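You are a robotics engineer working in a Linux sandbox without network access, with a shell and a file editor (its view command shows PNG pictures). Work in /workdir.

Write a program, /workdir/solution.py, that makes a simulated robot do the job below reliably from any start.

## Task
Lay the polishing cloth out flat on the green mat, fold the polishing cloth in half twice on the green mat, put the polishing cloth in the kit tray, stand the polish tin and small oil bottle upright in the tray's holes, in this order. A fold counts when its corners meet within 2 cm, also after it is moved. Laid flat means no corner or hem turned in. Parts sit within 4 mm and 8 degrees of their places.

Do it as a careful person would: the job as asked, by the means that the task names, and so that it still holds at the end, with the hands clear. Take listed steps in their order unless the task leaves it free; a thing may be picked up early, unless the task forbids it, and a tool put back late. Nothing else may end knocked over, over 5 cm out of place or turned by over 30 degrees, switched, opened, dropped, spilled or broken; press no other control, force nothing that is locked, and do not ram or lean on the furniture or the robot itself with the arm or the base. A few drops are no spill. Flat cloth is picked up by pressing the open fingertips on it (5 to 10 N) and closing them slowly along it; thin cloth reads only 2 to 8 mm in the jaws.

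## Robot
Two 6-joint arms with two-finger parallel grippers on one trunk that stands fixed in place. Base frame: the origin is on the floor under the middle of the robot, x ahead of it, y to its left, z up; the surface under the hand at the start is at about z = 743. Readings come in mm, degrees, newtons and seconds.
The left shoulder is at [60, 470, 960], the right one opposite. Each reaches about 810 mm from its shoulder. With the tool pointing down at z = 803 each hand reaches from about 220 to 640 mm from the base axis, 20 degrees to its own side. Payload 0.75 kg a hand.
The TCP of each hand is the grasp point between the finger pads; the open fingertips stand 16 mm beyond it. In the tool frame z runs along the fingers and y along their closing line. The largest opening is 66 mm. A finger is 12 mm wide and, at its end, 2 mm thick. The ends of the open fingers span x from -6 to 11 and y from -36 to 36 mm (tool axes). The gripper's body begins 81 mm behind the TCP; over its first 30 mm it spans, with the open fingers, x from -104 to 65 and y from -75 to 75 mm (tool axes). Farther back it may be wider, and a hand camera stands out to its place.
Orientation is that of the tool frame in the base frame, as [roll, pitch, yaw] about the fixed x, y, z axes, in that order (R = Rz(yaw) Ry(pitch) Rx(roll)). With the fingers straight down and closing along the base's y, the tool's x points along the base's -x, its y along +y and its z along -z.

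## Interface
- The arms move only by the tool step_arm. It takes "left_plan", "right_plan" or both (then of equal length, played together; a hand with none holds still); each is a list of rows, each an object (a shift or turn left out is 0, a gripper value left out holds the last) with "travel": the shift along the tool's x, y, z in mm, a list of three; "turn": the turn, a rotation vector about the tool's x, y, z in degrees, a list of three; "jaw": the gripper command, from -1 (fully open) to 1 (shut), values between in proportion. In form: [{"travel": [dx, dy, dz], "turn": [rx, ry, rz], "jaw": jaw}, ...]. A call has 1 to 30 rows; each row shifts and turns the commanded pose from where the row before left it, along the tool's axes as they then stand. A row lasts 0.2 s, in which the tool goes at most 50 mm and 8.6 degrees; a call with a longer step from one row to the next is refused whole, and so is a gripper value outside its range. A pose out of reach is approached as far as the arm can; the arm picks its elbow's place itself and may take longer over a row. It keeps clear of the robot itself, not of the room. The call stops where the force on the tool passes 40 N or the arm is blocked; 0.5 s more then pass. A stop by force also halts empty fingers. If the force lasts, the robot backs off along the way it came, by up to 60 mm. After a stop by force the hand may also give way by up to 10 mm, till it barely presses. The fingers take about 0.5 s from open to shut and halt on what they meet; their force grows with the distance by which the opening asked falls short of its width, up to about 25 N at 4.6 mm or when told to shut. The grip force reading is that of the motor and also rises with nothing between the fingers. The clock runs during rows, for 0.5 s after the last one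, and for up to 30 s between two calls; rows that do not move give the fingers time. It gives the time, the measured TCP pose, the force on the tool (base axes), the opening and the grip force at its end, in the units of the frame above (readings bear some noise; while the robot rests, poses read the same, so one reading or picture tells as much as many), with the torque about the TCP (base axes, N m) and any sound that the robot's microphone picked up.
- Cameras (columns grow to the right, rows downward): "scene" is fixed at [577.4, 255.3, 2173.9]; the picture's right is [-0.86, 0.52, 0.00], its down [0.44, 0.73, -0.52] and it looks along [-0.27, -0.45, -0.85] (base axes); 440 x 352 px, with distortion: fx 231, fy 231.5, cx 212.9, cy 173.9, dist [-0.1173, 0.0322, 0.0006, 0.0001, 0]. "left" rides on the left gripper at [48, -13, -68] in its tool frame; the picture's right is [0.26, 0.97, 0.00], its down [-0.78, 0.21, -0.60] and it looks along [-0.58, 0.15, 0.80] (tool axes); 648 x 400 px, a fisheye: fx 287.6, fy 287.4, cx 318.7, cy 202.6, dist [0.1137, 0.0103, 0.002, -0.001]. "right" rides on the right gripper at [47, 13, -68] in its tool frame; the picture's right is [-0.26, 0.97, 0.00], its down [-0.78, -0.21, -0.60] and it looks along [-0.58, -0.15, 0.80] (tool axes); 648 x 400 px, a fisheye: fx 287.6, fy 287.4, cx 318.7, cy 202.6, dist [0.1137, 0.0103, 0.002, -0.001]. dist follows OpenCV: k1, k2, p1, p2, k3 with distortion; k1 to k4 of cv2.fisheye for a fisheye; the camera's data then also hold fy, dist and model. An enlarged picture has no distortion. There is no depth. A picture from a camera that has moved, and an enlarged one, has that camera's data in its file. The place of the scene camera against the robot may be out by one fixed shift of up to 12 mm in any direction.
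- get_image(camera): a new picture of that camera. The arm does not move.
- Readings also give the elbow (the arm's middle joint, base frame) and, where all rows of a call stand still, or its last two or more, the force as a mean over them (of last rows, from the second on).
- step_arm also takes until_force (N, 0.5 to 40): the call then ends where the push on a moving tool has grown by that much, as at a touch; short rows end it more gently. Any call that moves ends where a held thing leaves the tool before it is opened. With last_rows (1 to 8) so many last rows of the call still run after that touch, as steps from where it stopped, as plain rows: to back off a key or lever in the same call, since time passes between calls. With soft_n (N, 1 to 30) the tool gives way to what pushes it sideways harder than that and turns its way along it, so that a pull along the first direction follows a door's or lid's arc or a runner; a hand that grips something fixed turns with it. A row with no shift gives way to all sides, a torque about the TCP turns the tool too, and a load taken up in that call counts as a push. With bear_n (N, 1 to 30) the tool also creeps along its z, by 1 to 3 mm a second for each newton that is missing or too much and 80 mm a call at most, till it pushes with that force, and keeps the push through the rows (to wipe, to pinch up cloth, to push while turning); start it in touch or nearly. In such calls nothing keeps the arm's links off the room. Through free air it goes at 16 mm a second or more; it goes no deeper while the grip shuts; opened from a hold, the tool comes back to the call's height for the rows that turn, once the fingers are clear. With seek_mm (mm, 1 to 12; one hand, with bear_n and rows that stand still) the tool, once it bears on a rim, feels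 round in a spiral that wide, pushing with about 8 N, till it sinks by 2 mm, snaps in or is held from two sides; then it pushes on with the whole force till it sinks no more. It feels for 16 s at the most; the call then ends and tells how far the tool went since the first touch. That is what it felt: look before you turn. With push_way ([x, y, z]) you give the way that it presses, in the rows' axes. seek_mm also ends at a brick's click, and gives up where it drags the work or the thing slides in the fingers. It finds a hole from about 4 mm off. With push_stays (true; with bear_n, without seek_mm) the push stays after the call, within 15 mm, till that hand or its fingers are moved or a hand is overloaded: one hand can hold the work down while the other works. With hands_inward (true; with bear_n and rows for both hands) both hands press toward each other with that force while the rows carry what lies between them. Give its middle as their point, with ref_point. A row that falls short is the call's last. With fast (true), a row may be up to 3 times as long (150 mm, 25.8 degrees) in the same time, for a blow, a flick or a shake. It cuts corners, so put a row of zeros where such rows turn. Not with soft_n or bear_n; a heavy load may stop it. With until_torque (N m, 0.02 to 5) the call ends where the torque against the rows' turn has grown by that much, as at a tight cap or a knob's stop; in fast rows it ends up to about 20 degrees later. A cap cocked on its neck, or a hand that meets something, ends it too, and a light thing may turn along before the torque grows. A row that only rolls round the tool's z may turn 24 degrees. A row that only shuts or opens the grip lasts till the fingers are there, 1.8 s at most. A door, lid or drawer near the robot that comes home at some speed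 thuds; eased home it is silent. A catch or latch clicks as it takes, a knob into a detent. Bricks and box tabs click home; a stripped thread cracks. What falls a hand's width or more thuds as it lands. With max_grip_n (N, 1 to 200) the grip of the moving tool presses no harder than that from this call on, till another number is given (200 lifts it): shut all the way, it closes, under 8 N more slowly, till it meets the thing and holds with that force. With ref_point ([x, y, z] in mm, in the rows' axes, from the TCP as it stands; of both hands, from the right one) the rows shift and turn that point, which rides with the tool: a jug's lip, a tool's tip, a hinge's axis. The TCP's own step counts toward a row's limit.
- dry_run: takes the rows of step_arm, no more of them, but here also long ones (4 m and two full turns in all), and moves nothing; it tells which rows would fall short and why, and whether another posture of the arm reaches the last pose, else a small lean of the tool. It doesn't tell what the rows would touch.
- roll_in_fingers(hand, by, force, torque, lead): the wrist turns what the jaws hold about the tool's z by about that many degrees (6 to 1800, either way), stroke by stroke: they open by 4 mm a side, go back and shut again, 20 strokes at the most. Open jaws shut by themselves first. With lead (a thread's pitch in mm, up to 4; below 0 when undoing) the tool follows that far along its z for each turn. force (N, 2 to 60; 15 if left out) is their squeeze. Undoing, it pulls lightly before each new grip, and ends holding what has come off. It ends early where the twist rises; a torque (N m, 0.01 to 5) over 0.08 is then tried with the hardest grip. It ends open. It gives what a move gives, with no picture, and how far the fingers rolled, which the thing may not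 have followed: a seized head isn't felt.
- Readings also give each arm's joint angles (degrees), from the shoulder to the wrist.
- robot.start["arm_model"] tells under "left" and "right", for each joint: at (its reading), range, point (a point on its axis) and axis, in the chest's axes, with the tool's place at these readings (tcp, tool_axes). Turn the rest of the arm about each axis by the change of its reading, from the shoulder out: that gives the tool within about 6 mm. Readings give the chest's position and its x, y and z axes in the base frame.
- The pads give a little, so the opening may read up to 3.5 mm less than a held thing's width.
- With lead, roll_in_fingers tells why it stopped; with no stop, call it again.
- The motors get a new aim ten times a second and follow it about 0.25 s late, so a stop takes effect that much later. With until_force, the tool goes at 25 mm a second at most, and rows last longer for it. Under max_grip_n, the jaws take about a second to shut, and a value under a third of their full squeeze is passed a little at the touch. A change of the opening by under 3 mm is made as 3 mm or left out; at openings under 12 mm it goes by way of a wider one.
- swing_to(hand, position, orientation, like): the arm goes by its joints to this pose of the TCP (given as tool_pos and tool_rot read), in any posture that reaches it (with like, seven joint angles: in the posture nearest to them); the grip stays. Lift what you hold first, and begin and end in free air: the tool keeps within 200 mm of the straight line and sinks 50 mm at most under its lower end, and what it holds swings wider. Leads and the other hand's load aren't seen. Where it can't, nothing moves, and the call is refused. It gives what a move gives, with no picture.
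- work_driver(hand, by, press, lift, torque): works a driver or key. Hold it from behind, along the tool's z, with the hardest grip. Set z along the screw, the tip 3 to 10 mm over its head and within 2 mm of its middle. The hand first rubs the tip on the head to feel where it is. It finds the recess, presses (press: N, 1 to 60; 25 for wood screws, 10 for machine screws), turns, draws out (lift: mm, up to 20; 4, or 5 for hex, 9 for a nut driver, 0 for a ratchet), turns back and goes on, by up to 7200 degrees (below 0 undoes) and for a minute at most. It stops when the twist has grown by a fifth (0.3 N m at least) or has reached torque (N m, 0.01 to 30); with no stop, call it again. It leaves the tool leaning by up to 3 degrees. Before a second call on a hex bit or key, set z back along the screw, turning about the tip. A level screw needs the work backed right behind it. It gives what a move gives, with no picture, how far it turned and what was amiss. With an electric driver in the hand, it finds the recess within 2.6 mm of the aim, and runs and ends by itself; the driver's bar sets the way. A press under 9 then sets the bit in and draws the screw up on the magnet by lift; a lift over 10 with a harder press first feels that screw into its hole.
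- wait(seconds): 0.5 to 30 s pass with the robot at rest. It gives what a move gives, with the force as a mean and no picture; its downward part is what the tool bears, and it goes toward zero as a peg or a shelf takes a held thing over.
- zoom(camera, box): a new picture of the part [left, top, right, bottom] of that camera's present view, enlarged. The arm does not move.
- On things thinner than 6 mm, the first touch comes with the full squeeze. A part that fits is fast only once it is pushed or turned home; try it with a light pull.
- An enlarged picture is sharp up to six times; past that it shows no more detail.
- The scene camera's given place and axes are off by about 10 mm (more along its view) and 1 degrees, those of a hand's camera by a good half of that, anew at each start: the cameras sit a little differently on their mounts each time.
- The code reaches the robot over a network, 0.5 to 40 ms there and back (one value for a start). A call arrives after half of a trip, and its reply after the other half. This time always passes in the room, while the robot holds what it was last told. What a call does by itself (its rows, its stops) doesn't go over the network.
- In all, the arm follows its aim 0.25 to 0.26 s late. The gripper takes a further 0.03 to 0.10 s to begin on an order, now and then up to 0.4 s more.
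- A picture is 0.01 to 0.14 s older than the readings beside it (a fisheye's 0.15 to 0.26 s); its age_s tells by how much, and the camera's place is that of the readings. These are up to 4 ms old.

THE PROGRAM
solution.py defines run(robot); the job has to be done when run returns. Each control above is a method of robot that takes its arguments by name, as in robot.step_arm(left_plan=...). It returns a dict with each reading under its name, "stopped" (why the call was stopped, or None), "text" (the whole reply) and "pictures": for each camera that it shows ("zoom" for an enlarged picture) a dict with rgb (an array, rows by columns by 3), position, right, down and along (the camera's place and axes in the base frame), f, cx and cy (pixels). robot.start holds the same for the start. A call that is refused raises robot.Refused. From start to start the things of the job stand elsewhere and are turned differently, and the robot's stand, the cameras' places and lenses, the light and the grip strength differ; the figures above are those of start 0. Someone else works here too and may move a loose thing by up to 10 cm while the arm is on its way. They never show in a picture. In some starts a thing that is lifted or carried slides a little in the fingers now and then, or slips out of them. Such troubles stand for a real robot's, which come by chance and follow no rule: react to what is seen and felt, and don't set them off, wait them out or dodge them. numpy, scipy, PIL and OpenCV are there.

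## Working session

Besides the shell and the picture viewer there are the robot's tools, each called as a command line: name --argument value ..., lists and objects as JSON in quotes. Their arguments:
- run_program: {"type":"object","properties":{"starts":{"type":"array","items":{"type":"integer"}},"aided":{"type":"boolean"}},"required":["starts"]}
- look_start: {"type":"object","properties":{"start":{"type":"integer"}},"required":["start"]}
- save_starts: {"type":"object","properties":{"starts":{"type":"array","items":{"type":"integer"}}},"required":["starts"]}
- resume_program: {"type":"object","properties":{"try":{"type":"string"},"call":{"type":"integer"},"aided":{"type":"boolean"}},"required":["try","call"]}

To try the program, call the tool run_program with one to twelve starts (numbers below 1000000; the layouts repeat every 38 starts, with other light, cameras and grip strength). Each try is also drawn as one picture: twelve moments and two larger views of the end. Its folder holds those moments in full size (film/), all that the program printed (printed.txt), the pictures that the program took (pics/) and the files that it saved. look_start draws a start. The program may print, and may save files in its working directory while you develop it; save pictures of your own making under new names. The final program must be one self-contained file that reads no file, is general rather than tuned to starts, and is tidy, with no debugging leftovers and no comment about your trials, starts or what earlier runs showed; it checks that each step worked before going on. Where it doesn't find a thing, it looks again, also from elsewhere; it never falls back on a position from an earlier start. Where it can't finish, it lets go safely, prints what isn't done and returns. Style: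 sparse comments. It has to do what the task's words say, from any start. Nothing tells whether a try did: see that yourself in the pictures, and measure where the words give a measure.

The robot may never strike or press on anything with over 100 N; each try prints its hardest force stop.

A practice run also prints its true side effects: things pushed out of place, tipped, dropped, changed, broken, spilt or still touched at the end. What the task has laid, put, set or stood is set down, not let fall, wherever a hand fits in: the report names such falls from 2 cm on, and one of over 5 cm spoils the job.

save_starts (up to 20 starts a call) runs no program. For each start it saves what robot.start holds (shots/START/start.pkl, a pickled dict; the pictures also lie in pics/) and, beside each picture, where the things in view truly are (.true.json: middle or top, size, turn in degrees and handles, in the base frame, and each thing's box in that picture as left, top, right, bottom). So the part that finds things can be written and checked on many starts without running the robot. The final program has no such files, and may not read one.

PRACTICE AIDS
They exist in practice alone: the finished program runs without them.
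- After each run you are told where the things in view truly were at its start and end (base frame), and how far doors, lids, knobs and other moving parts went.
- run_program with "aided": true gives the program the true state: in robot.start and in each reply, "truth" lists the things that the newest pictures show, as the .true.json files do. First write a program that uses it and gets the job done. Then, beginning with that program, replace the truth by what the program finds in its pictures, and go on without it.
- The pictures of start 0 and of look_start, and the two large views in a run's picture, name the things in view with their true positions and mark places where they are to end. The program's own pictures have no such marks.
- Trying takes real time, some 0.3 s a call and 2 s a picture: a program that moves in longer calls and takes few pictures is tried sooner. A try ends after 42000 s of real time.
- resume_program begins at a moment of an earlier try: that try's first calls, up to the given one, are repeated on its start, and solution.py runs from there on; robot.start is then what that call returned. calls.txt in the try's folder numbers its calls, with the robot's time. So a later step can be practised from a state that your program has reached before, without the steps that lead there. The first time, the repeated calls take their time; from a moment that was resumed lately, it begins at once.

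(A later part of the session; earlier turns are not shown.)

```bash
cd /workdir; cat src/f_cloth.py
```

```text
# ---------------------------------------------------------------- handling the cloth

def bar_poses(rows, grips):
    """Poses of hands that hold the ends of a line; rows: x, y, z, bearing, length, pitch."""
    rows = np.reshape(rows, (-1, 6))
    turns = rot_z(rows[:, 3]) @ turn_about(0, rows[:, 5])
    return {hand: frame(rows[:, :3] + SIDE[hand] * rows[:, 4:5] / 2 * turns[:, :, 0], turns @ grips[hand])
            for hand in HANDS}


class ClothWork:
    """Looks at the cloth, spreads it, folds it and packs it."""

    TRIES = 16
    PINCH_GAP = 26.0
    HEM_DEPTH = 3.0
    RIDGE_DEPTH = 8.0
    # the way that lays a doubled cloth down: distance beyond its place, height, pitch
    DRAPE = [(126, 173, 0), (56, 128, 0), (-33, 35, -15), (-73, 12, -25)]

    def __init__(self, rig):
        self.rig = rig
        self.arms = rig.arms
        self.extent = box_of((0, 0), MAT_HALF - 40)

    def survey(self):
        """The cloth as both hands see it."""
        rig = self.rig
        for spare in (2, 1, 0):
            poses = {hand: arm.home for hand, arm in self.arms.items()}
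            for hand in ("right", "left", "right"):
                pose = rig.lookout(hand, self.extent, partner=poses[OTHER[hand]])
                poses[hand] = poses[hand] if pose is None else pose
            rig.swing(poses, dict.fromkeys(HANDS, FULL_GAP))
            views = {hand: rig.look(hand) for hand in HANDS}
            centre = self.extent.mean(0)
            sheets = {hand: ClothMap(view, centre) for hand, view in views.items()}
            if min(sheet.area for sheet in sheets.values()) < 3000:
                self.extent = box_of(centre / 2, MAT_HALF + 60)
                continue
            aimed, self.extent = self.extent, hull_of(Patch(list(sheets.values())).ring, 15)
            missed = max(rig.hidden(hand, poses[hand][None], self.extent, self.arms[OTHER[hand]].goal) for hand in HANDS)
            if missed == 0 or norm(hull_of(aimed, 0) - self.extent).mean() < 25 or not spare:
                return Patch([ClothMap(rig.zoom(hand, views[hand], hull_of(sheet.points(), 25)), centre)
                              for hand, sheet in sheets.items()])
        raise Failure("the polishing cloth was not found")

    def pinch_options(self, hand, point, yaw, upright=1.0, skew=30):
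        """The poses for a pinch at a point with the jaws square to yaw, and their costs.

        The wrist is to have room for turning yaw toward the robot's left afterwards."""
        arm = self.arms[hand]
        flips, skews, tilts = (a.ravel() for a in np.meshgrid([0, 180], np.arange(-skew, skew + 1, 10), np.arange(-42, 43, 6)))
        yaws = yaw + flips + skews
        points = point + 4 * np.sign(tilts)[:, None] * heading(yaws)
        poses = hand_pose(np.c_[points, 1 + 6 * np.abs(np.sin(np.radians(tilts)))], yaws, tilts)
        rolls = wrap(yaws - arm.outward(point)) + np.c_[[0, wrap(90 - yaw) + arm.outward(point) + SIDE[hand] * 55]]
        costs = upright * (tilts / 45) ** 2 + (skews / 35) ** 2 + ((rolls / 160) ** 8).sum(0)
        ok = self.rig.clear_above(hand, poses)
        return poses[ok], costs[ok]

    def pair_option(self, aims):
        """The cost and the poses of the best pinch by both hands."""
        poses, costs = zip(*(self.pinch_options(hand, *aims[hand]) for hand in HANDS))
        left, right = (self.arms[hand].solve(T) for hand, T in zip(HANDS, poses))
        total = np.where(self.rig.apart({"left": left[:, None], "right": right}) > 14, np.add.outer(*costs), np.inf)
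        if not np.isfinite(total).any():
            return np.inf, None
        return total.min(), {hand: T[i] for hand, T, i in zip(HANDS, poses, np.unravel_index(total.argmin(), total.shape))}

    def pinch(self, poses, inward, press=8.0):
        """Presses the open fingertips on the cloth and closes them; tells whether all hands hold some.

        A hand that comes up empty tries again farther inward."""
        rig, empty = self.rig, dict(poses)

        def above(height):
            return {hand: shifted(T, height * UP) for hand, T in empty.items()}

        rig.withdraw([hand for hand in HANDS if hand not in poses])
        rig.swing(above(65), dict.fromkeys(poses, self.PINCH_GAP))
        for _ in range(3):
            rig.move(above(16), 70, dict.fromkeys(empty, self.PINCH_GAP), rest=1, close=True)
            rig.trim(empty)
            rig.move(above(0), 30, close=True)
            rig.jaws(empty, [self.PINCH_GAP] * 2, [press / 2, press])
            if rig.jaws(empty, np.r_[np.linspace(self.PINCH_GAP, 0, 7)[1:], 0], press):
                rig.jaws(empty, [0, 0, 0], press)
            rig.jaws(empty, [0])
            rig.move(above(20), 60, close=True)
            empty = {hand: shifted(T, at(4 * inward[hand], 0)) for hand, T in empty.items() if self.arms[hand].gap < 1}
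            if not empty:
                break
        return not empty and self.holding(poses)

    def holding(self, hands=HANDS):
        return all(0.4 < self.arms[hand].gap < 15 for hand in hands)

    def carry(self, ways, speed, ease=True):
        """Takes the hands along their ideal ways; tells whether they still hold the cloth."""
        return not self.rig.move(self.rig.steer(ways), speed, ease=ease) and self.holding(ways)

    def let_down(self):
        """Lowers what the hands still hold onto the mat, and frees them."""
        for hand, arm in self.arms.items():
            if not self.holding([hand]):
                self.rig.jaws([hand], [self.PINCH_GAP])
        holders = [hand for hand in HANDS if self.holding([hand])]
        self.rig.withdraw([hand for hand in HANDS if hand not in holders])
        if holders:
            middle = np.mean([self.arms[hand].target[:3, 3] for hand in holders], 0)
            shift = at(self.place - middle[:2], 0) * min(middle[2] / 250, 1)
            self.carry({hand: shifted(self.arms[hand].target, shift + UP * (20 - middle[2])) for hand in holders}, 120)
            self.release(holders, np.zeros(2))

    def release(self, hands, onward):
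        """Opens the jaws and draws them off the cloth."""
        rig = self.rig
        rig.move({hand: shifted(self.arms[hand].target, at(5 * onward, 1)) for hand in hands}, 10,
                 dict.fromkeys(hands, [14, 22, 28]), rest=2, close=True)
        rig.move(rig.steer({hand: [shifted(self.arms[hand].target, at(26 * onward, z)) for z in (3, 60)] for hand in hands}), 70)

    @property
    def place(self):
        """Where the open cloth's middle belongs."""
        free = MAT_HALF - CLOTH / 2 - 20
        return np.clip(self.rig.front + [15, 0], -free, [free[0], 20])

    @property
    def bar(self):
        """The line between the hands, as a row for bar_poses."""
        left, right = (self.arms[hand].target[:3, 3] for hand in HANDS)
        return np.r_[(left + right) / 2, 90 + wrap(bearing(left - right) - 90), norm(left - right), 0]

    def hem_pinch(self, views, shunned):
        """Poses that pinch the best stretch of hem at both ends, how they sit on it, and its length."""
        choices = []
        for spots in views:
            first, last, length, worth = spots.runs()
            fresh = np.prod([1 - 0.6 * (norm(spots.points - p) < 15) for p in [(1e3, 1e3), *shunned]], 0)
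            ease = {hand: fresh * np.interp(norm(spots.points - arm.root), [590, 660, 715], [1, 0.85, 0])
                    for hand, arm in self.arms.items()}
            for sense, ends in ((1, (first, last)), (-1, (last, first))):
                turns = wrap(90 - bearing(spots.points[ends[0]] - spots.points[ends[1]]))
                score = worth * ease["left"][ends[0]] * ease["right"][ends[1]] * np.interp(np.abs(turns), [0, 95, 120], [1, 0.85, 0])
                for _ in range(5):
                    k = np.argmax(score)
                    aims = {hand: (spots.points[i[k]] + self.HEM_DEPTH * spots.inward[i[k]],
                                   bearing(sense * perp(spots.inward[i[k]]))) for hand, i in zip(HANDS, ends)}
                    choices.append((score[k], aims, {hand: spots.inward[i[k]] for hand, i in zip(HANDS, ends)}, length[k]))
                    score = score * (np.abs(first - first[k]) + np.abs(last - last[k]) > 8)
        for score, aims, inward, length in sorted(choices, key=lambda choice: -choice[0]):
            cost, poses = self.pair_option(aims)
            if cost < 2.5 and score > 0.02:
                return poses, inward, {hand: rot_z(-aims[hand][1]) @ T[:3, :3] for hand, T in poses.items()}, length
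        return None

    def lay_out(self, grips, length):
        """Hangs the cloth by the held hem, draws that taut, and lays the cloth down toward the robot."""
        end = self.place - [CLOTH / 2 - 16, 0]
        first, span = self.bar, max(min(length, 290) - 25, self.bar[4] - 10)
        aside = max(abs(end[1] - arm.root[1]) for arm in self.arms.values()) - span / 2
        reach = np.sqrt(np.interp(span, [120, 250], [720, 755]) ** 2 - aside ** 2)
        start = np.array([min(end[0] + 410, self.arms["left"].root[0] + reach), end[1]])
        top = np.r_[start, CLOTH + 35, 90, span, 0]
        share = np.linspace(0, 1, 9)[1:, None] ** [1.8, 1, 0.7, 1, 1, 1]
        if not self.carry(bar_poses(first + share * (top - first), grips), 150):
            return False
        taut = span
        while span < taut + 10 and span < 400:
            span += 22
            if not self.carry(bar_poses([*top[:4], span, 0], grips), 60, False):
                return False
            taut = norm((self.arms["left"].pose - self.arms["right"].pose)[:3, 3])
        hang = np.hypot(CLOTH, CLOTH - min(taut + 20, CLOTH)) + max(taut - CLOTH, 0) / 2
        way = [(start[0] - 5, min(hang + 5, top[2]), 0), (start[0] - 100, hang - 45, 0), (end[0] + 55, 32, -35), (end[0], 11, -35)]
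        if not self.carry(bar_poses([(x, end[1], z, 90, taut + 2, pitch) for x, z, pitch in way], grips), 110):
            return False
        self.release(HANDS, np.array([-1.0, 0.0]))
        self.extent = box_of(self.place, [CLOTH / 2 + 15] * 2)
        return True

    def trail(self, views, shunned):
        """Hangs the cloth from one hand and draws it out along the mat, to bring other hems to light."""
        choices = []
        for spots, (hand, arm) in itertools.product(views, self.arms.items()):
            score = (0.02 + spots.grade) * (0.3 + ndimage.maximum_filter1d(spots.corner, 11, mode="wrap"))
            score *= np.prod([1 - 0.6 * (norm(spots.points - p) < 15) for p in [(1e3, 1e3), *shunned]], 0)
            score *= np.interp(norm(spots.points - arm.root), [400, 590, 700], [1, 0.9, 0])
            for i in np.argsort(-score)[:12:4]:
                poses, costs = self.pinch_options(hand, spots.points[i] + 5 * spots.inward[i], bearing(spots.inward[i]) + 90)
                if len(poses):
                    choices.append((score[i], hand, poses[np.argmin(costs)], spots.inward[i]))
        if not choices:
            raise Failure("the polishing cloth is out of reach")
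        _, hand, pose, inward = max(choices, key=lambda choice: choice[0])
        shunned.append(pose[:2, 3])
        if self.pinch({hand: pose}, {hand: inward}):
            arm, side = self.arms[hand], SIDE[hand]
            points = [at(pose[:2, 3], 250), at(arm.root + 700 * unit(self.place + [40, 0] - arm.root), 440),
                      at(self.place + [-70, side * 140], 110), at(self.place + [-120, side * 170], 15)]
            if self.carry({hand: [hand_pose(p, arm.outward(p)) for p in points]}, 150):
                self.release([hand], np.array([-1.0, 0.0]))
        self.extent = box_of((0, 0), MAT_HALF - 40)

    def spread(self):
        """Works the cloth till it lies flat on the mat."""
        shunned, areas = [], []
        for attempt in range(self.TRIES):
            patch = self.survey()
            if patch.unevenness < 1 + 0.03 * attempt and (np.abs(patch.ring) < MAT_HALF + 3).all():
                return patch
            views = [Spots(*patch.sheets), Spots(*patch.sheets[::-1])]
            areas.append(patch.area / CLOTH ** 2)
            stuck = len(areas) > 2 and max(areas[-2:]) < min(areas[-3] + 0.04, 0.75)
            plan = None if stuck else self.hem_pinch(views, shunned)
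            try:
                if plan is None:
                    areas = []
                    self.trail(views, shunned)
                else:
                    shunned += [T[:2, 3] for T in plan[0].values()]
                    if self.pinch(*plan[:2]) and self.lay_out(*plan[2:]):
                        shunned = []
                    else:
                        areas = []
            except Failure as failure:
                print("Trying again:", failure)
            self.let_down()
        raise Failure("the polishing cloth could not be laid flat")

    def ridge_pinch(self, points, uprights):
        """The cost and the poses of a pinch that raises a ridge from one of the two points to the other."""
        choices = []
        for order in ([0, 1], [1, 0]):
            yaw = bearing(points[order[0]] - points[order[1]])
            if abs(wrap(yaw - 90)) < 105:
                choices.append(self.pair_option({hand: (points[i], yaw, uprights[i], 10) for hand, i in zip(HANDS, order)}))
        return min(choices, key=lambda choice: choice[0])

    def fold(self, patch, side, uprights, press, centre):
        """Lifts the cloth by the middles of a side and the one opposite, so that it hangs double, and lays it down."""
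        sides = [side, side - 2]
        _, poses = self.ridge_pinch(patch.middles[sides] + self.RIDGE_DEPTH * patch.inward[sides], uprights)
        if not poses or not self.pinch(poses, {hand: unit(patch.centre - T[:2, 3]) for hand, T in poses.items()}, press):
            return False
        first, hang = self.bar, CLOTH / 2
        grips = {hand: rot_z(-first[3]) @ T[:3, :3] for hand, T in poses.items()}
        half = np.array([hang / 2, first[4] / 2 + self.RIDGE_DEPTH])
        x, y = np.clip(centre, half + 16 - MAT_HALF, MAT_HALF - half - 16)
        raised = np.r_[first[:2], hang + 15, first[3], first[4] + 4, 0]
        way = [(x + dx, y, z, 90, first[4] + 4, pitch) for dx, z, pitch in self.DRAPE]
        stages = [(raised, 90), (np.linspace(raised, way[0], 7)[1:], 110), (way[1:], 70)]
        if not all(self.carry(bar_poses(rows, grips), speed) for rows, speed in stages):
            return False
        self.release(HANDS, np.array([-1.0, 0.0]))
        self.extent = box_of((x, y), half + 25)
        return True

    def fold_twice(self, patch):
        front = self.rig.front
        if not self.fold(patch, np.argmax(patch.inward[:, 1]), (1, 1), 8, front - [40, 75 * np.sign(front[1])]):
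            return None
        patch = self.survey()
        if not self.fold(patch, np.argmax(patch.hemmed + patch.sides / 100), (12, 0.7), 17, front - [10, 30]):
            return None
        return self.survey()

    def pack(self, patch, tray):
        """Lifts the folded cloth by the middle of its spine and lays it into the tray's well."""
        hand = min(HANDS, key=lambda h: norm(self.arms[h].root - tray[:2, 3]))
        spine = np.argmax(patch.inward[:, 0])
        inward = patch.inward[spine]
        pose = hand_pose(at(patch.middles[spine] + 6 * inward, 1), bearing(inward) - SIDE[hand] * 90)
        if not self.pinch({hand: pose}, {hand: inward}, 17):
            return False
        well = frame(apply(tray, WELL + TRAY_FLOOR * UP), rot_z(SIDE[hand] * 90 + wrap(4 * bearing(tray[:2, 0])) / 4))
        grip = hand_pose(np.zeros(3), -SIDE[hand] * 90)
        way = [well @ frame([min(dx, 100), 0, z], rot_y(pitch)) @ grip for dx, z, pitch in self.DRAPE]
        height = CLOTH / 2 + TRAY_TOP + 35
        if not self.carry({hand: [shifted(T, (height - T[2, 3]) * UP) for T in (pose, way[0])]}, 100):
            return False
        obstacle = self.rig.things.pop("tray")
        laid = self.carry({hand: way}, 70)
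        self.release([hand], -0.2 * well[:2, 0])
        self.rig.things["tray"] = obstacle
        return laid
```

```bash
cd /workdir; cat src/g_kitsight.py src/h_kit.py
```

```text
# ---------------------------------------------------------------- seeing the kit

BENCH = -3.0
TRAY_TOP = 27.0
TRAY_FLOOR = 2.0
HOLE_DEPTH = 14.0
TRAY_HALF = np.array([155.0, 116.0])
WELL = np.array([-39.0, 0.0, 0.0])
WELL_HALF = np.array([110.0, 110.0])


def climb(score, start, scales, steps):
    """Searches ever finer grids for the values that score best; returns them and their score."""
    grid = np.array(list(itertools.product(*[np.arange(-2, 3) * s if s else [0] for s in scales])))
    for step in steps:
        scores = score(start + step * grid, step)
        start = start + step * grid[np.argmax(scores - 1e-4 * norm(grid))]
    return start, scores.max()


class Part:
    """A round thing that stands upright, known by the colours along some of its rings."""

    def __init__(self, name, radius, height, grip, hole, play, rings):
        self.name, self.radius, self.height, self.grip = name, radius, height, grip
        self.hole, self.play, self.rings = at(hole, TRAY_TOP), play, rings

    def find(self, view, near=None, within=25.0, held=False):
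        """The middle of the part's foot, or None."""
        red = np.clip((-view.over_red - 0.25) / 0.6, 0, 1) * (view.over_blue < 0.7)
        brown = np.clip((-view.over_red - 0.12) / 0.25, 0, 1) * np.clip((view.over_red + 1.2) / 0.2, 0, 1)
        grey = np.exp(-(view.over_red ** 2 + (view.over_blue - 0.15) ** 2) / 0.2 ** 2)
        layers = {"red": red, "brown": brown, "grey": grey}
        layers.update({"not " + colour: 1 - layer for colour, layer in layers.items()})

        def score(feet, _=None):
            facing = bearing(view.pose[:3, 3] - feet)[:, None]
            shares = []
            for colour, rings in self.rings.items():
                z, radius, angle = np.array([(z, radius, side * angle) for z, radius, *arc in rings
                                             for angle in np.arange(*arc, 12) for side in (-1, 1)]).T
                ring = radius[:, None] * heading(facing + angle)
                points = feet[:, None] + np.dstack([ring, np.broadcast_to(z, ring.shape[:2])])
                shares.append(view.sample(layers[colour], points).mean(1))
            return np.prod(shares, 0)

        colour, rings = next(iter(self.rings.items()))
        level = BENCH if near is None else near[2]
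        seen = view.ground(np.argwhere(grow(layers[colour] > 0.7, 3))[::3, ::-1], level + rings[0][0])
        cells = np.unique(np.round(seen[norm(seen - view.pose[:3, 3]) < 700, :2] / 12), axis=0)
        cells = np.unique((4 * cells[:, None] + np.argwhere(np.ones((9, 9))) - 4).reshape(-1, 2), axis=0)
        feet = np.c_[3 * cells, np.where((near is None) & (np.abs(3 * cells) < MAT_HALF).all(1), 0, level)]
        feet = feet if near is None else feet[norm(feet - near) < within]
        if not len(feet):
            return None
        foot, quality = climb(score, feet[np.argmax(score(feet))], [1, 1, 1.5 * held], [1.5, 1, 0.6, 0.4, 0.2])
        return foot if quality > 0.36 else None


# rings by colour: height, radius, and arc to either side of the direction toward the camera
TIN = Part("polish tin", 27.5, 28.0, 17.0, (111.3, 72.5), 2.0, {
    "red": [(28, 21, 6, 180), (28, 23, 6, 180), (28, 23.9, 6, 180)],
    "not red": [(28, 24.9, 6, 180), (28, 26, 6, 180)]})
BOTTLE = Part("small oil bottle", 16.0, 75.0, 30.0, (111.3, -82.0), 1.5, {
    "brown": [(55, 12.5, 6, 115), (60, 10.8, 6, 100), (48.5, 15.5, 6, 55)],
    "grey": [(75, 8.6, 6, 180), (64.5, 9.2, 6, 75), (45.5, 16, 6, 55), (43, 16, 6, 55)],
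    "not grey": [(75, 10.3, 114, 180), (61.5, 9.8, 6, 70)],
    "not brown": [(50, 16.5, 70, 130), (45.5, 16, 6, 60), (64, 9.2, 6, 75)]})


def tray_edges(eye):
    """Points on the tray's edges in its own frame, the way off the wood, and which are its outline."""
    points, normals = [], []
    for centre, half in ((np.zeros(2), TRAY_HALF), (WELL[:2], -WELL_HALF)):
        for normal in np.round(heading(np.arange(4) * 90)):
            points.append(centre + half * (normal + perp(normal) * np.linspace(-0.95, 0.95, 30)[:, None]))
            normals.append(np.tile(normal, (30, 1)))
    for part in (TIN, BOTTLE):
        normals.append(heading(np.arange(30) * 12))
        points.append(part.hole[:2] - (part.radius + part.play) * normals[-1])
    points, normals = np.vstack(points), np.vstack(normals)
    outline = np.arange(len(points)) < 120
    walls = outline & (((eye[:2] - points) * normals).sum(1) > 0)
    return np.c_[points, np.where(walls, BENCH, TRAY_TOP)], np.c_[normals, np.zeros(len(points))], outline


def fit_tray(view, guess, scales, steps):
    """The tray's pose near a guess, and the share of its edges that are seen there."""
    points, normals, outline = tray_edges(apply(np.linalg.inv(guess), view.pose[:3, 3]))

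    def score(moves, step):
        poses = guess @ frame(moves[:, :3], rot_z(moves[:, 3]))
        sides = [(points + side * max(0.7 * step, 0.5) * normals) @ np.swapaxes(poses[:, :3, :3], 1, 2)
                 + poses[:, None, :3, 3] for side in (-1, 1)]
        colour = np.diff([view.sample(view.over_red, side[:, outline]) for side in sides], axis=0)[0]
        shade = -np.diff([view.sample(view.light, side[:, ~outline]) for side in sides], axis=0)[0]
        return np.tanh(np.maximum(np.c_[colour, shade], 0) / 0.2).mean(1)

    move, quality = climb(score, np.zeros(4), scales, steps)
    return guess @ frame(at(move, 0), rot_z(move[3])), quality


def find_tray(view):
    """The tray's pose, with x toward its holes, from a view of all of it; or None."""
    wood = shrink((np.hypot(view.over_red + 0.17, 0.6 * (view.over_blue - 0.36)) < 0.15) & (view.light > 3.9), 1)
    if not wood.any():
        return None
    labels, _ = ndimage.label(grow(wood, 5))
    pixels = np.argwhere(grow(wood & (labels == np.argmax(np.bincount(labels[wood]))), 1))[:, ::-1]
    centre, size, angle = cv2.minAreaRect(view.ground(pixels, TRAY_TOP)[:, :2].astype(np.float32))
    if np.abs(np.sort(size)[::-1] - 2 * TRAY_HALF).max() > 35:
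        return None
    fits = [fit_tray(view, frame(at(centre, 0), rot_z(angle + 90 * (size[1] > size[0]) + turn)),
                     [1, 1, 0, 0.25], [5, 3, 1.5, 0.8, 0.4]) for turn in (0, 180)]
    pose, quality = max(fits, key=lambda fit: fit[1])
    return pose if quality > 0.4 else None
# ---------------------------------------------------------------- packing the tin and the bottle

class KitWork:
    """Finds the tray and the parts, and stands the parts in their holes."""

    # where to look, in turn: middle and half size
    AREAS = [((0, 310), (230, 60)), ((0, -370), (200, 130)), ((0, 0), (230, 230)), ((-130, 330), (130, 130)),
             ((150, 330), (150, 130)), ((-80, -420), (170, 200)), ((100, -420), (220, 200)), ((300, 0), (90, 300))]

    def __init__(self, rig):
        self.rig = rig
        self.arms = rig.arms
        self.feet = {}
        self.tray = None
        self.relay = at(np.clip(rig.front - [70, 0], 60 - MAT_HALF, MAT_HALF - 60), 0)

    def views(self, areas):
        for centre, half in areas:
            hand = min(HANDS, key=lambda h: norm(self.arms[h].root - centre[:2]))
            self.rig.withdraw([OTHER[hand]])
            view = self.rig.inspect(hand, box_of(centre, half))
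            if view:
                yield view

    def note(self, part, foot):
        self.feet[part] = foot
        self.rig.things[part.name] = (foot[:2], np.full(2, part.radius), foot[2] + part.height)

    def locate(self, *parts):
        """Looks for the parts where they were last seen, then all over the bench."""
        missing = list(parts)
        for view in self.views([(self.feet[part], (110, 110)) for part in parts if part in self.feet] + self.AREAS):
            for part in missing[:]:
                foot = part.find(view)
                if foot is not None:
                    self.note(part, foot)
                    missing.remove(part)
            if not missing:
                return
        raise Failure(f"the {missing[0].name} was not found standing on the bench")

    def locate_tray(self):
        last = [] if self.tray is None else [(self.tray[:2, 3], self.rig.things["tray"][1] + 15)]
        for view in self.views(last + sorted(self.AREAS, key=lambda area: area[0][1] >= 0)):
            self.tray = find_tray(view)
            if self.tray is not None:
                self.rig.things["tray"] = (self.tray[:2, 3], np.abs(self.tray[:2, :2]) @ TRAY_HALF, TRAY_TOP)
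                return
        raise Failure("the kit tray was not found")

    def grip_poses(self, hand, part, goal):
        """Hand poses that hold the part where it stands and with its foot at goal; or None."""
        arm, rise = self.arms[hand], part.grip * UP
        turns, tilts = (a.ravel() for a in np.meshgrid(np.arange(-120, 121, 15), np.arange(0, 41, 5)))
        picks = hand_pose(self.feet[part] + rise, arm.outward(self.feet[part]) + turns, tilts)
        drops = hand_pose(goal + rise, arm.outward(goal), tilts)
        self.rig.things.pop(part.name)
        ok = self.rig.clear_above(hand, picks) & self.rig.clear_above(hand, drops)
        cost = tilts / 10 + (turns / 70) ** 2 - np.minimum(self.rig.room(hand, arm.solve(picks)), 45) / 8
        self.note(part, self.feet[part])
        best = np.argmin(cost + 99 * ~ok)
        return (picks[best], drops[best]) if ok[best] else None

    def grasp(self, hand, part, pose):
        """Grips the part; returns its foot's place in the hand, or None."""
        rig, arm = self.rig, self.arms[hand]
        over = shifted(pose, (part.height - part.grip + 14) * UP)
        rig.swing({hand: shifted(over, 45 * UP)}, {hand: FULL_GAP})
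        rig.settle(hand, over, 3)
        foot = part.find(rig.look(hand, learn=False), self.feet[part], 15)
        if foot is None:
            return None
        rig.things.pop(part.name)
        rig.settle(hand, shifted(over, foot - self.feet[part]), 1.2)
        if rig.move({hand: shifted(pose, foot - self.feet[part])}, 50, close=True):
            return None
        rig.jaws([hand], 2 * part.radius + np.array([8, 4, 0, -10, -10]))
        return apply(np.linalg.inv(arm.pose), foot) if self.holding(hand, part) else None

    def holding(self, hand, part):
        return abs(self.arms[hand].gap - 2 * part.radius + 1.5) < 5

    def carry(self, hand, part, inhand, pose):
        """Carries the part just clear of everything till the hand is 12 mm above this pose."""
        rig, first = self.rig, self.arms[hand].target
        start, end = apply(first, inhand), apply(pose, inhand)
        ways = []
        for via in [(start + end) / 2, *ring_of(start, 80), *ring_of(end, 80)]:
            feet = np.vstack([np.linspace(a, b, int(norm(b - a) / 15) + 2) for a, b in ((start, via), (via, end))])
            tops = [top * (norm(np.maximum(np.abs(feet[:, :2] - centre) - half, 0)) < part.radius + 12)
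                    for centre, half, top in rig.things.values()]
            feet[:, 2] = ndimage.maximum_filter1d(np.max(tops, 0), 3) + 12
            run = np.r_[0, np.cumsum(norm(np.diff(feet, axis=0)))]
            turns = rot_z(wrap(bearing(pose[:, 1]) - bearing(first[:, 1])) * np.clip((run - 50) / max(run[-1] - 90, 1), 0, 1))
            poses = frame(feet, turns @ first[:3, :3]) @ frame(-inhand)
            ways.append((feet[:, 2].sum() + 20 * feet[:, 2].max() + 1e4 * (~rig.feasible({hand: poses})).sum(), poses))
        stopped = rig.move({hand: min(ways, key=lambda way: way[0])[1]}, 110, ease=True)
        self.feet[part] = apply(self.arms[hand].pose, inhand)
        return not stopped and self.holding(hand, part)

    def set_down(self, hand, part, inhand, pose):
        """Stands the held part on the mat, where both hands reach it."""
        if not self.carry(hand, part, inhand, pose):
            return False
        self.rig.move({hand: shifted(pose, 7 * UP)}, 30)
        self.rig.trim([hand])
        self.rig.move({hand: shifted(pose, -1.5 * UP)}, 20)
        self.feet[part] = at(apply(self.arms[hand].pose, inhand), 0)
        return True

    def insert(self, hand, part, inhand):
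        """Lowers the part from just above its hole into it; tells whether it went down."""
        rig, arm = self.rig, self.arms[hand]
        for attempt in range(4):
            view = rig.look(hand, learn=False)
            foot = part.find(view, apply(arm.pose, inhand), 15, held=True)
            tray, quality = fit_tray(view, self.tray, [1, 1, 0, 0], [1.5, 0.8, 0.4, 0.2])
            if quality < 0.1 or not self.holding(hand, part):
                return False
            inhand = inhand if foot is None else apply(np.linalg.inv(arm.pose), foot)
            rim = shifted(arm.target, apply(tray, part.hole) - apply(arm.target, inhand))
            rig.settle(hand, shifted(rim, 5 * UP), 0.7)
            rig.move({hand: shifted(rim, -7 * UP)}, 20, close=True)
            if arm.pose[2, 3] > rim[2, 3] - 3.5 and attempt:
                rig.seek(hand)
            if arm.pose[2, 3] < rim[2, 3] - 3.5:
                rig.move({hand: shifted(rim, -(HOLE_DEPTH + 2) * UP)}, 20, close=True)
                if arm.pose[2, 3] < rim[2, 3] - HOLE_DEPTH + 5:
                    return True
            rig.move({hand: shifted(rim, 12 * UP)}, 40, close=True)
        return False

    def let_go(self, hand, part):
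        pose = self.arms[hand].target
        self.rig.jaws([hand], [2 * part.radius + 1, 2 * part.radius + 7, FULL_GAP])
        self.rig.move({hand: shifted(pose, (part.height - part.grip + 35) * UP)}, 70, ease=True, close=True)
        self.rig.trim([hand])
        self.note(part, self.feet[part])

    def seated(self, part, view):
        """Whether the view shows the part on the floor of its hole."""
        tray, _ = fit_tray(view, self.tray, [1, 1, 0, 0], [1.5, 0.8, 0.4])
        seat = apply(tray, part.hole) - HOLE_DEPTH * UP
        foot = part.find(view, seat)
        return foot is not None and norm(foot - seat) < part.play + 2

    def stow(self, part):
        """Stands the part in its hole, by way of the mat if the tray's hand cannot reach it."""
        self.locate(part)
        for _ in range(8):
            packer = min(HANDS, key=lambda h: norm(self.arms[h].root - self.tray[:2, 3]))
            hand = packer if self.grip_poses(packer, part, self.relay) else OTHER[packer]
            if hand == packer:
                self.locate_tray()
            hole = apply(self.tray, part.hole)
            poses = self.grip_poses(hand, part, hole if hand == packer else self.relay)
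            if poses is None:
                raise Failure(f"the {part.name} is out of reach")
            self.rig.withdraw([OTHER[hand]])
            inhand = self.grasp(hand, part, poses[0])
            placed = inhand is not None
            if placed and hand == packer:
                placed = self.carry(hand, part, inhand, poses[1])
                if placed and self.insert(hand, part, inhand):
                    self.feet[part] = hole - HOLE_DEPTH * UP
                elif placed:
                    turn = rot_z(self.arms[hand].outward(self.relay) - self.arms[hand].outward(hole))
                    placed = self.set_down(hand, part, inhand, frame(self.relay + part.grip * UP, turn @ poses[1][:3, :3]))
            elif placed:
                placed = self.set_down(hand, part, inhand, poses[1])
            self.let_go(hand, part)
            view = self.rig.look(hand, learn=False)
            self.rig.withdraw([hand])
            if self.seated(part, view):
                return
            if not placed:
                self.locate(part)
        raise Failure(f"the {part.name} could not be stood in its hole")
```

```bash
cd /workdir; cat dev/hook.py; for f in e13 e15 e16 e17 e17a sp t39 off t36 ed; do echo "=== $f"; cat dev/$f.py; done; cat dev/lg.sh
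```

```text
# ======== development hooks (never part of the final program)
import pickle, time, os, sys, traceback
np.set_printoptions(precision=1,suppress=True,linewidth=200)
class Spy:
    def __init__(s,robot):
        s.r=robot; s.start=robot.start; s.Refused=robot.Refused; s.last=dict(robot.start); s.n=0; s.f=open('log.txt','w'); s.t0=time.time(); s.rig=None; s.mat=None
        os.makedirs('v',exist_ok=True); s.note_truth(robot.start)
    def note_truth(s,r):
        for t in r.get('truth',[]):
            if t['name']=='green mat': s.mat=np.array(t['top'])
            if t['name']=='kit tray' and 'top' in t and s.mat is None: s.mat=np.array(t['top'])+[79,385,-2]
    def __getattr__(s,name):
        def f(**k):
            try: r=getattr(s.r,name)(**k)
            except s.Refused as e: s.log('STOP refused',name,e); raise
            s.n+=1; s.last.update(r); s.note_truth(r)
            if name in('get_image','zoom'): s.pic=list(r['pictures'].values())[0]
            if r.get('stopped'): s.log('STOP',name,r['stopped'][:60])
            if 'out of reach' in r.get('text',''): s.log('STOP short',r['text'].split('out of reach')[1][30:130])
            return r
        return f
    def log(s,*a): print('[%d t%.0f r%.0f]'%(s.n,s.last.get('clock',0),time.time()-s.t0),*a,file=s.f,flush=True)
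    def truth(s,name='polishing cloth',key='own_corners'):
        for t in s.last.get('truth',[]):
            if t['name']==name and key in t:
                v=np.array(t[key]); return v-s.mat if v.ndim and v.shape[-1]==3 and key!='size' else v
SPY=None
def log(*a): SPY.log(*a)
def _dump(kind,hand,view):
    p={k:v for k,v in SPY.pic.items() if k!='rgb'}
    cv2.imwrite('v/%04d_%s.png'%(SPY.n,hand),view.rgb[...,::-1])
    pickle.dump(dict(p=p,pose=view.pose,cast=view.cast,hand=hand,kind=kind,truth=SPY.last.get('truth'),mat=SPY.mat,arms={h:(a.pose,a.gap,a.eye) for h,a in SPY.rig.arms.items()},stack=[f.name for f in traceback.extract_stack()[-7:-2]]),open('v/%04d_%s.pkl'%(SPY.n,hand),'wb'))
_look,_zoom=Rig.look,Rig.zoom
def look_(self,hand,*a,**k):
    arm=self.arms[hand]; before=arm.pose@arm.eye; n=len(self.calibration.shots[hand]); tip=np.linalg.inv(arm.eye)
    v=_look(self,hand,*a,**k); _dump('look',hand,v)
    d=((v.pose-before)@tip)[:3,3]
    if VERB or norm(d)>3 and n>6: log('look',hand,'learnt' if len(self.calibration.shots[hand])>n else 'NOT learnt',d)
    return v
def zoom_(self,hand,*a,**k):
    v=_zoom(self,hand,*a,**k); _dump('zoom',hand,v); return v
Rig.look,Rig.zoom=look_,zoom_
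VERB=False
def checkpoint(rig,tag,**extra):
    d={k:v for k,v in rig.__dict__.items() if k!='robot'}
    pickle.dump((d,SPY.n,SPY.mat,SPY.start,extra),open('ck_%d.pkl'%SPY.n,'wb')); log('CHECKPOINT',tag)
def begin(robot,ck=None):
    global SPY
    SPY=Spy(robot)
    if ck is None: rig=Rig(SPY); extra={}
    else:
        d,SPY.n,SPY.mat,SPY.start,extra=_Un(open('/workdir/runs/'+ck,'rb')).load()
        rig=Rig.__new__(Rig); rig.__dict__.update(d); rig.robot=SPY
        for a in rig.arms.values():
            if not hasattr(a,'posture'): a.posture=list(robot.start.get(a.hand+'_joint angles',SPY.start[a.hand+'_joint angles']))
            if not hasattr(a,'low'): a.low=np.maximum(a.limits[:,0]+4,[-120,-30,32,-100,14,-168]); a.high=np.minimum(a.limits[:,1]-2,[120,70,165,100,124,168])
            if not hasattr(a,'bias'): a.bias=np.zeros(6); a.command=a.command-a.SAG*a.burden(a.goal); a.lead=np.sign(a.lead)
    SPY.rig=rig; SPY.extra=extra
    return rig
class _Un(pickle.Unpickler):
    def find_class(s,m,n): return globals()[n] if n in globals() and isinstance(globals()[n],type) and not m.startswith(('numpy','scipy')) else super().find_class(m,n)
import types as _t
_m=_t.ModuleType('devmod'); sys.modules['devmod']=_m
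for _k,_v in list(globals().items()):
    if isinstance(_v,type) and _v.__module__==Rig.__module__ and _v is not Rig: _v.__module__='devmod'; setattr(_m,_k,_v)
Rig.__module__='devmod'; _m.Rig=Rig
def snap(tag='',c=(0,0,60),half=(270,270,80)):
    """scene zoom for my own eyes"""
    p=SPY.start['pictures']['scene']; T=SPY.rig.arms['left'].base@camera_frame(p)
    u=Lens(p).pixels(apply(np.linalg.inv(T),np.array(c)+np.array(list(itertools.product((-1,1),repeat=3)))*half))
    m=u.mean(0); u=m+(u-m)*.72
    r=SPY.zoom(camera='scene',box=[int(x) for x in (*np.maximum(u.min(0),0),*np.minimum(u.max(0),[440,352]))])
    os.makedirs('s',exist_ok=True); cv2.imwrite('s/%04d_%s.png'%(SPY.n,tag),r['pictures']['zoom']['rgb'][...,::-1])
    t=SPY.truth()
    log('snap',tag,None if t is None else t.astype(int).tolist(),SPY.truth(key='lies_open'),'gaps',[a.gap for a in SPY.rig.arms.values()])
def true_things(rig):
    for t in SPY.start.get('truth',[]):
        if 'foot_top_z' in t and t['name'] in('polish tin','small oil bottle'): rig.things[t['name']]=((np.array(t['centre'])-SPY.mat)[:2],np.array(t['size'][:2])/2,t['foot_top_z'][1]-743)
    rig.things['tray']=(np.array([-40,-385.]),np.array([155,116.]),27)
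def guarded(f):
    def run(robot):
        try: f(robot)
        except Exception as e:
            log(traceback.format_exc()); print('EXC',repr(e)[:200])
    return run
def traced(cls,name,fmt=None):
    f=getattr(cls,name)
    def g(self,*a,**k):
        r=f(self,*a,**k); log(name,fmt(self,r,*a) if fmt else r); return r
    setattr(cls,name,g)
def gaps_(): return [a.gap for a in SPY.rig.arms.values()]
def yt(T): return T[:3,3].astype(int).tolist(),int(bearing(-T[:2,0])),int(np.degrees(np.arccos(-T[2,2])))
traced(ClothWork,'pinch',lambda s,r,P,*a:(r,gaps_(),[(h[0],*yt(T)) for h,T in P.items()]))
traced(ClothWork,'lay_out',lambda s,r,g,L:(r,int(L),int(s.bar[4]),gaps_()))
traced(ClothWork,'trail')
traced(Rig,'jaws',lambda s,r,H,*a:[(h[0],(s.arms[h].pose-s.arms[h].target)[:3,3],s.arms[h].force.round(),s.arms[h].gap) for h in H])
def ps(P): return 'u%.2f'%P.unevenness,P.sides.round(),'b',P.blunt.round(),'r%.0f s%.0f a%.2f'%(P.ragged,P.stray,P.area/CLOTH**2),(P.hemmed*100).round()
_send=Rig.send
def send_(self,joints,*a,**k):
    r=_send(self,joints,*a,**k)
    with open('send.pkl','ab') as f:
        for h in joints:
            m=self.arms[h]; pickle.dump(dict(n=SPY.n,h=h,cmd=m.command,q=m.joints,goal=m.goal,lead=m.lead,F=m.force,gap=m.gap,T=m.target,P=m.pose,stop=r,rows=np.array(joints[h]),by=[x.name for x in traceback.extract_stack()[-7:-1]]),f)
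    return r
Rig.send=send_
_pi=Patch.__init__
def pi_(s,*a,**k): _pi(s,*a,**k); t=SPY.truth(); s.sheets[0].view.rgb.shape[:2]!=(400,648) and log('patch',*ps(s),None if t is None else t.astype(int).tolist(),SPY.truth(key='lies_open'))
Patch.__init__=pi_
_rel=ClothWork.release
def rel_(s,hands,*a,**k):
    if SNAP:
        for h in hands: s.rig.look(h,False)
    return _rel(s,hands,*a,**k)
ClothWork.release=rel_; SNAP=True
_feas=Rig.feasible
def feas_(s,poses,slack=0.0):
    ok=_feas(s,poses,slack)
    if slack and not np.all(ok):
        J={h:s.arms[h].solve(T) for h,T in poses.items()}; i=np.argmin(ok)
        log('INFEASIBLE rows',np.flatnonzero(~ok),'of',len(ok),'apart %.0f'%s.apart(J).min(),[(h,T[i,:3,3],J[h][i],'m%.0f r%.0f'%(s.arms[h].margin(T).min(),s.room(h,J[h]).min())) for h,T in poses.items()])
    return ok
Rig.feasible=feas_
_cl=climb; QS=[0]
def climb(*a): r=_cl(*a); QS.append(round(float(r[1]),2)); return r
def tf(part):
    t=SPY.truth(part.name,'centre'); return None if t is None else (t-[0,0,part.height/2],SPY.truth(part.name,'tilt'))
traced(Part,'find',lambda s,r,*a:(s.name,r,QS[-1],tf(s)))
_ft=fit_tray
def fit_tray(*a): r=_ft(*a); log('tray',r[0][:2,3],'%.1f q%.2f'%(bearing(r[0][:2,0]),r[1])); return r
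traced(Rig,'settle',lambda s,r,h,T,*a:(s.arms[h].pose-T)[:3,3])
traced(Rig,'seek',lambda s,r,h:(s.arms[h].pose[:3,3],SPY.last['text'][:300]))
for _n in('grasp','carry','set_down','insert'): traced(KitWork,_n,lambda s,r,h,*a:(h,r,s.arms[h].gap,s.arms[h].pose[:3,3],s.arms[h].force))
traced(KitWork,'seated')
traced(ClothWork,'fold',lambda s,r,*a:r); traced(ClothWork,'pack',lambda s,r,*a:r)
=== e13
@guarded
def run(robot):
    rig=begin(robot); rig.calibrate(); K=KitWork(rig); K.locate(TIN,BOTTLE); K.locate_tray()
    t=[t for t in SPY.start['truth'] if t['name']=='polishing cloth'][0]; C=np.array(t['corners']+t['own_corners']+[t['centre']])-SPY.mat
    C=np.vstack([(a+b)/2 for a in C for b in C])[:,:2]; G=np.argwhere(np.ones((39,41)))*10-[190,200]
    far=np.maximum(*[norm(G-a.root) for a in rig.arms.values()]); d=norm(G[:,None]-C).min(1)
    K.relay=at(G[np.argmax(np.minimum(d,85)-np.maximum(far-570,0)*.5-99*(G[:,0]+SPY.mat[0]<300)-far*.01)],0); log('relay',K.relay)
    checkpoint(rig,'k',K={k:v for k,v in K.__dict__.items() if k in('tray','relay')})
    K.stow(TIN); K.stow(BOTTLE); print('done')
=== e15
@guarded
def run(robot):
    global SNAP
    SNAP=False
    rig=begin(robot); rig.calibrate(); true_things(rig); W=ClothWork(rig); W.TRIES=5
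    try: W.spread(); print('flat')
    except Failure as e: log(traceback.format_exc()[-600:]); print(e); rig.withdraw(); W.survey()
    checkpoint(rig,'flat')
=== e16
@guarded
def run(robot):
    global SNAP
    SNAP=False
    rig=begin(robot); rig.calibrate(); true_things(rig); W=ClothWork(rig); W.TRIES=6; K=KitWork(rig)
    P=W.spread(); checkpoint(rig,'flat',P=P); SNAP=True
    _f=W.fold
    def f(P,*a): checkpoint(rig,'fold',P=P); return _f(P,*a)
    W.fold=f
    P=W.fold_twice(P); SNAP=False
    if P is None: return
    K.locate_tray(); checkpoint(rig,'pack',P=P,tray=K.tray); W.pack(P,K.tray)
    c=apply(K.tray,WELL); Patch([ClothMap(rig.inspect('right',box_of(c,WELL_HALF),t),c) for t in(-40,40)])
=== e17
def scoop(rig,hand,p,n,roll,gap,slide,depth,press,yawsign=None,out=6):
    arm=rig.arms[hand]
    yaw=min((bearing(n)+s*90 for s in(1,-1)),key=lambda y:abs(wrap(y-arm.outward(p))))
    R=rot_vec(-roll*at(perp(n),0))@hand_pose(np.zeros(3),yaw)[:3,:3]; jaw=at(n*np.cos(np.radians(roll)),np.sin(np.radians(roll)))
    def P(d,g,z=0): return frame(at(p+d*n,z+0.5)+jaw*g/2,R)
    rig.swing({hand:P(-out,gap,60)},{hand:gap}); rig.move({hand:P(-out,gap,16)},70,close=True); log("margin",arm.margin(P(0,gap)),arm.solve(P(0,gap))); rig.trim([hand]); rig.move({hand:P(-out,gap)},30,close=True)
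    rig.jaws([hand],[gap]*2,[press/2,press]); F=arm.force[2]; e0=(arm.pose-arm.target)[:3,3]
    if slide:
        rig.follow({hand:arm.solve(np.array([P(d,gap) for d in np.linspace(-out,slide,6)[1:]]))},None,press)
    G=np.r_[np.linspace(gap,0,7)[1:],0]; D=np.r_[np.linspace(slide or -out,depth,7)[1:],depth]
    if rig.follow({hand:arm.solve(np.array([P(d,g) for d,g in zip(D,G)]))},{hand:G},press): rig.jaws([hand],[0,0,0],press)
    e=(arm.pose-P(depth,0))[:3,3]; rig.jaws([hand],[0])
    finish(rig,hand,P(depth,0),p,n,'r%d g%d s%d d%d p%d'%(roll,gap,slide,depth,press),'F%.0f z%.1f lag%.1f z%.1f'%(F,e0[2],e[:2]@n,e[2]))
def finish(rig,hand,T,p,n,tag,info):
    arm=rig.arms[hand]
    rig.move({hand:shifted(T,at(14*n,32))},50,close=True); g=arm.gap
    v=rig.look(hand,False); rig.zoom(hand,v,np.vstack([ring_of(p+10*n,45,0),ring_of(p+22*n,35,35)])); t=SPY.truth()
    log('TRIAL',hand[0],tag,'gap',g,info,t[:,2].astype(int))
    rig.move({hand:shifted(T,at(0*n,5))},50,close=True); W.release([hand],0*n)
def ridge(rig,hand,p,n,gap,depth,press):
    arm=rig.arms[hand]; yaw=min((bearing(n)+s for s in(0,180)),key=lambda y:abs(wrap(y-arm.outward(p))))
    T=hand_pose(at(p+depth*n,1),yaw); W.PINCH_GAP=gap; W.pinch({hand:T},{hand:n},press); W.PINCH_GAP=26
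    finish(rig,hand,T,p,n,'ridge g%d d%d p%d'%(gap,depth,press),'')
def spot(P,way,t):
    i=np.argmax(P.inward@way); m=P.middles[i]+t*np.abs(perp(P.inward[i])).round()
    return P.ring[np.argmin(norm(P.ring-m))],P.inward[i]
def edge(rig,hand,p,n,gap,depth,press,roll=0):
    arm=rig.arms[hand]; yaw=min((bearing(n)+s*90 for s in(1,-1)),key=lambda y:abs(wrap(y-arm.outward(p))))
    T=frame(at(p+depth*n,2),rot_vec(-roll*at(perp(n),0))@hand_pose(np.zeros(3),yaw)[:3,:3]); W.PINCH_GAP=gap; W.pinch({hand:T},{hand:n},press); W.PINCH_GAP=26
    finish(rig,hand,T,p,n,'edge g%d d%d p%d r%d'%(gap,depth,press,roll),'')
=== e17a
@guarded
def run(robot):
    global SNAP,W
    SNAP=False; rig=begin(robot,'030_start10/ck_88.pkl'); W=ClothWork(rig); P=SPY.extra['P']; rig.withdraw()
    for k,(g,d,p,r) in enumerate([(28,7,18,0),(28,7,18,3),(36,12,18,2),(22,7,18,3)]):
        o=[0,35,-35,15][k]
        if k: P=W.survey()
        for h,w,t in(('right',[-1,0],o),('left',[0,-1],o),('right',[0,1],o),('right',[-1,0],o-90)): edge(rig,h,*spot(P,w,t),g,d,p,r)
=== sp
# compact summary of runs: sp.py 'RUN*' [verbose from fold on]
import sys,glob,re,os,ast,numpy as np
def mis(C,a):
    C=np.array(C,float); D=np.linalg.norm(C[:,None]-C,axis=-1)
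    return [int(x) for x in min([D[0,1],D[2,3]],[D[0,3],D[1,2]],key=sum)] if a>.38 else int(D.max())
for d in sorted(sum([glob.glob('/workdir/runs/'+p) for p in sys.argv[1].split(',')],[])):
    o=[]; folding=False
    for l in open(d+'/log.txt'):
        m=re.match(r'\[(\d+) t(\d+) r\d+\] (\w+) ?(.*)',l)
        if not m:
            if re.match(r'[\w.]*(Error|Failure|Refused)',l): o.append(l.strip()[-70:])
            continue
        n,t,k,r=m.groups(); c=lambda s:re.sub(r' +',' ',re.sub(r"[(),']|\.(?=[ \]])|np\.|_(?= )",'',s)).replace('[ ','[')
        if k=='patch':
            u=float(re.match(r'u([\d.]+)',r)[1]); a=float(re.search(r' a(\d\.\d+)',r)[1]); T=re.search(r'\[\[.*\]\]',r)
            if folding: o.append('<%s %s MIS %s>'%(n,c(r[r.index('['):T.start() if T else r.rindex(']')+1]),T and mis(ast.literal_eval(T[0]),a)))
            else: o.append('<%s a%.2f%s>'%(n,a,' u%.1f'%u if u<3 else ''))
        elif k=='pinch': o.append('p'+c(re.search(r'\[.*?\]',r)[0]))
        elif k=='lay_out': folding=False; o.append('lay'+('' if 'True' in r else 'FAIL')+'/'.join(c(r).split()[1:3]))
        elif k in('fold','pack','trail','unpack','seated','insert','smooth'): folding=k in('fold','pack'); o.append(k+('FAIL' if 'False' in r else ''))
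        elif k=='STOP' and 'held thing' not in r: o.append('STOP%s %s'%(n,r[:70]))
        elif k=='INFEASIBLE': o.append('INF%s %s'%(n,' '.join(re.findall(r'apart -?\d+|m-?\d+ r-?\d+',r))))
    print(os.path.basename(d)[9:]+':',*o,'t'+t)
=== t39
from off import *
import re
ims=[];lab=[]
for run in sys.argv[1].split(','):
  d=glob.glob('/workdir/runs/'+run+'*')[0]
  for l in open(d+'/log.txt'):
    m=re.match(r'\[(\d+) .*\] TRIAL (.*)',l)
    if m: print(m[2]); ims.append(cv2.imread(glob.glob(d+'/v/%04d_*.png'%int(m[1]))[0])[::-1,::-1].copy()); lab.append(m[2].split(' gap')[0])
    elif re.search('STOP(?!.*held)|Error|Failure',l): print(l[:150].strip())
show(ims,8,200,200,lab)
=== off
import sys,glob,pickle,os,time
sys.path.insert(0,'/workdir'); sys.path.insert(0,'/workdir/dev')
from full import *
from mont import mont
np.set_printoptions(precision=2,suppress=True,linewidth=190)
def load(f):
    f=f[:-4]; d=pickle.load(open(f+'.pkl','rb')); p=dict(d['p']); p['rgb']=cv2.imread(f+'.png')[...,::-1].copy()
    v=View(p,d['pose'],d['cast']); v.meta=d; v.name=f.split('/')[-3].replace('start','')+'/'+f.split('/')[-1]; return v
def meta(f): return pickle.load(open(f[:-4]+'.pkl','rb'))
def files(pat,kind=None,fn=None):
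    return [f for f in sorted(glob.glob('/workdir/runs/'+pat+'/v/*.pkl')) if (kind is None or meta(f)['kind']==kind) and (fn is None or fn in meta(f)['stack'])]
def truth(v,name='polishing cloth',key='own_corners'):
    for t in v.meta['truth'] or []:
        if t['name']==name and key in t:
            x=np.array(t[key]); return x-v.meta['mat'] if x.ndim and x.shape[-1]==3 else x
def line(im,v,a,b,col,n=60):
    for u in v.project(np.linspace(a,b,n)): cv2.circle(im,(int(u[0]),int(u[1])),1,col,-1)
def show(ims,cols,w,h,labels=None,name='a'): cv2.imwrite('/workdir/pics/%s.png'%name,mont(ims,cols,w,h,labels))
def sends(run):
    f=open('/workdir/runs/%s/send.pkl'%run,'rb'); o=[]
    while 1:
        try: o.append(pickle.load(f))
        except EOFError: return o
import types,full
_m=types.ModuleType('devmod'); sys.modules['devmod']=_m; _m.__dict__.update(full.__dict__)
def rig_of(run,k=-1):
    f=sorted(glob.glob('/workdir/runs/%s/ck_*.pkl'%run),key=lambda f:int(f.split('_')[-1][:-4]))[k]
    r=Rig.__new__(Rig); r.__dict__.update(pickle.load(open(f,'rb'))[0])
    for a in r.arms.values():
        if not hasattr(a,'low'): a.low=np.maximum(a.limits[:,0]+4,[-120,-30,32,-100,14,-168]); a.high=np.minimum(a.limits[:,1]-2,[120,70,165,100,124,168])
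    return r
def yt(T): return int(bearing(-T[:2,0])),int(np.degrees(np.arccos(-T[2,2])))
import json
def ideal(s):
    st=pickle.load(open('/workdir/shots/%d/start.pkl'%s,'rb')); rig=Rig(types.SimpleNamespace(start=st)); T={}
    for f in glob.glob('/workdir/shots/%d/pics/*.true.json'%s):
        for t in json.load(open(f))['things']: T.setdefault(t['name'],{}).update(t)
    if 'green mat' not in T: return None
    mat=np.array(T['green mat']['top']); rig.mat=mat
    for a in rig.arms.values(): a.base=frame(-mat); a.goal=a.solve(a.home)
    for n in('polish tin','small oil bottle'):
        if n in T: t=T[n]; rig.things[n]=((np.array(t['centre'])-mat)[:2],np.array(t['size'][:2])/2,t['foot_top_z'][1]-743)
    rig.things['tray']=(np.array([-40,-385.]),np.array([155,116.]),27); return rig
=== t36
# surveyed cloths with the pinch that followed: t36 'RUN*' filter(area,u)
from off import *
from t23 import rect
import re
ims=[];lab=[]
for run in sorted(sum([glob.glob('/workdir/runs/'+p) for p in sys.argv[1].split(',')],[])):
    run=os.path.basename(run); S=sends(run); F=files(run,'zoom')
    L=[(int(m[1]),float(m[2]),float(m[3])) for m in (re.match(r'\[(\d+) .*\] patch u([\d.]+).* a(\d\.\d+)',l) for l in open('/workdir/runs/%s/log.txt'%run)) if m]
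    for k,(n,u,a) in enumerate(L):
        if not eval(sys.argv[2]): continue
        v=load([f for f in F if int(os.path.basename(f)[:4])<=n][-1]); c=ClothMap(v).points(); c=(c.min(0)+c.max(0))/2
        R=int(sys.argv[3]) if len(sys.argv)>3 else 215; s=130/R; im=rect(v,c[0]-R,c[0]+R,c[1]-R,c[1]+R,2,2*s); im=cv2.resize(im,(260,260),interpolation=cv2.INTER_AREA); P=lambda p:(int((c[1]+R-p[1])*s),int((c[0]+R-p[0])*s))
        for h,col in zip(HANDS,((255,0,0),(0,0,255))):
            J=[x for x in S if x['h']==h and n<x['n']<(L[k+1][0] if k+1<len(L) else 1e9) and 'jaws' in x['by'] and 'pinch' in x['by']]
            if J: cv2.line(im,P(apply(J[0]['P'],[0,13,0])),P(apply(J[0]['P'],[0,-13,0])),col,2)
        ims.append(im); lab.append('%s/%d u%.1f'%(run[9:],n,u))
show(ims,6,260,260,lab); print(len(ims))
=== ed
def rep(f,old,new,n=1):
    f='/workdir/'+f; s=open(f).read(); assert s.count(old)>=1,('missing',old[:60]); assert n is None or s.count(old)==n,('many',old[:60]); open(f,'w').write(s.replace(old,new))
def cut(f,a,b,new):
    f='/workdir/'+f; s=open(f).read(); i=s.index(a); j=s.index(b,i+1) if b else len(s); open(f,'w').write(s[:i]+new+s[j:])
def add(f,new): open('/workdir/'+f,'a').write(new)
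#!/bin/bash
# lg.sh run pattern [width]
grep -E "$2" /workdir/runs/$1/log.txt | sed -E "s/array//g; s/ r[0-9]+\]/]/; s/ +/ /g; s/\[ /[/g; s/[(),']//g; s/\. / /g; s/small oil //; s/polish //; s/np\.(True|False)_/\1/g; s/np.float64//g" | cut -c1-${3:-150}
```

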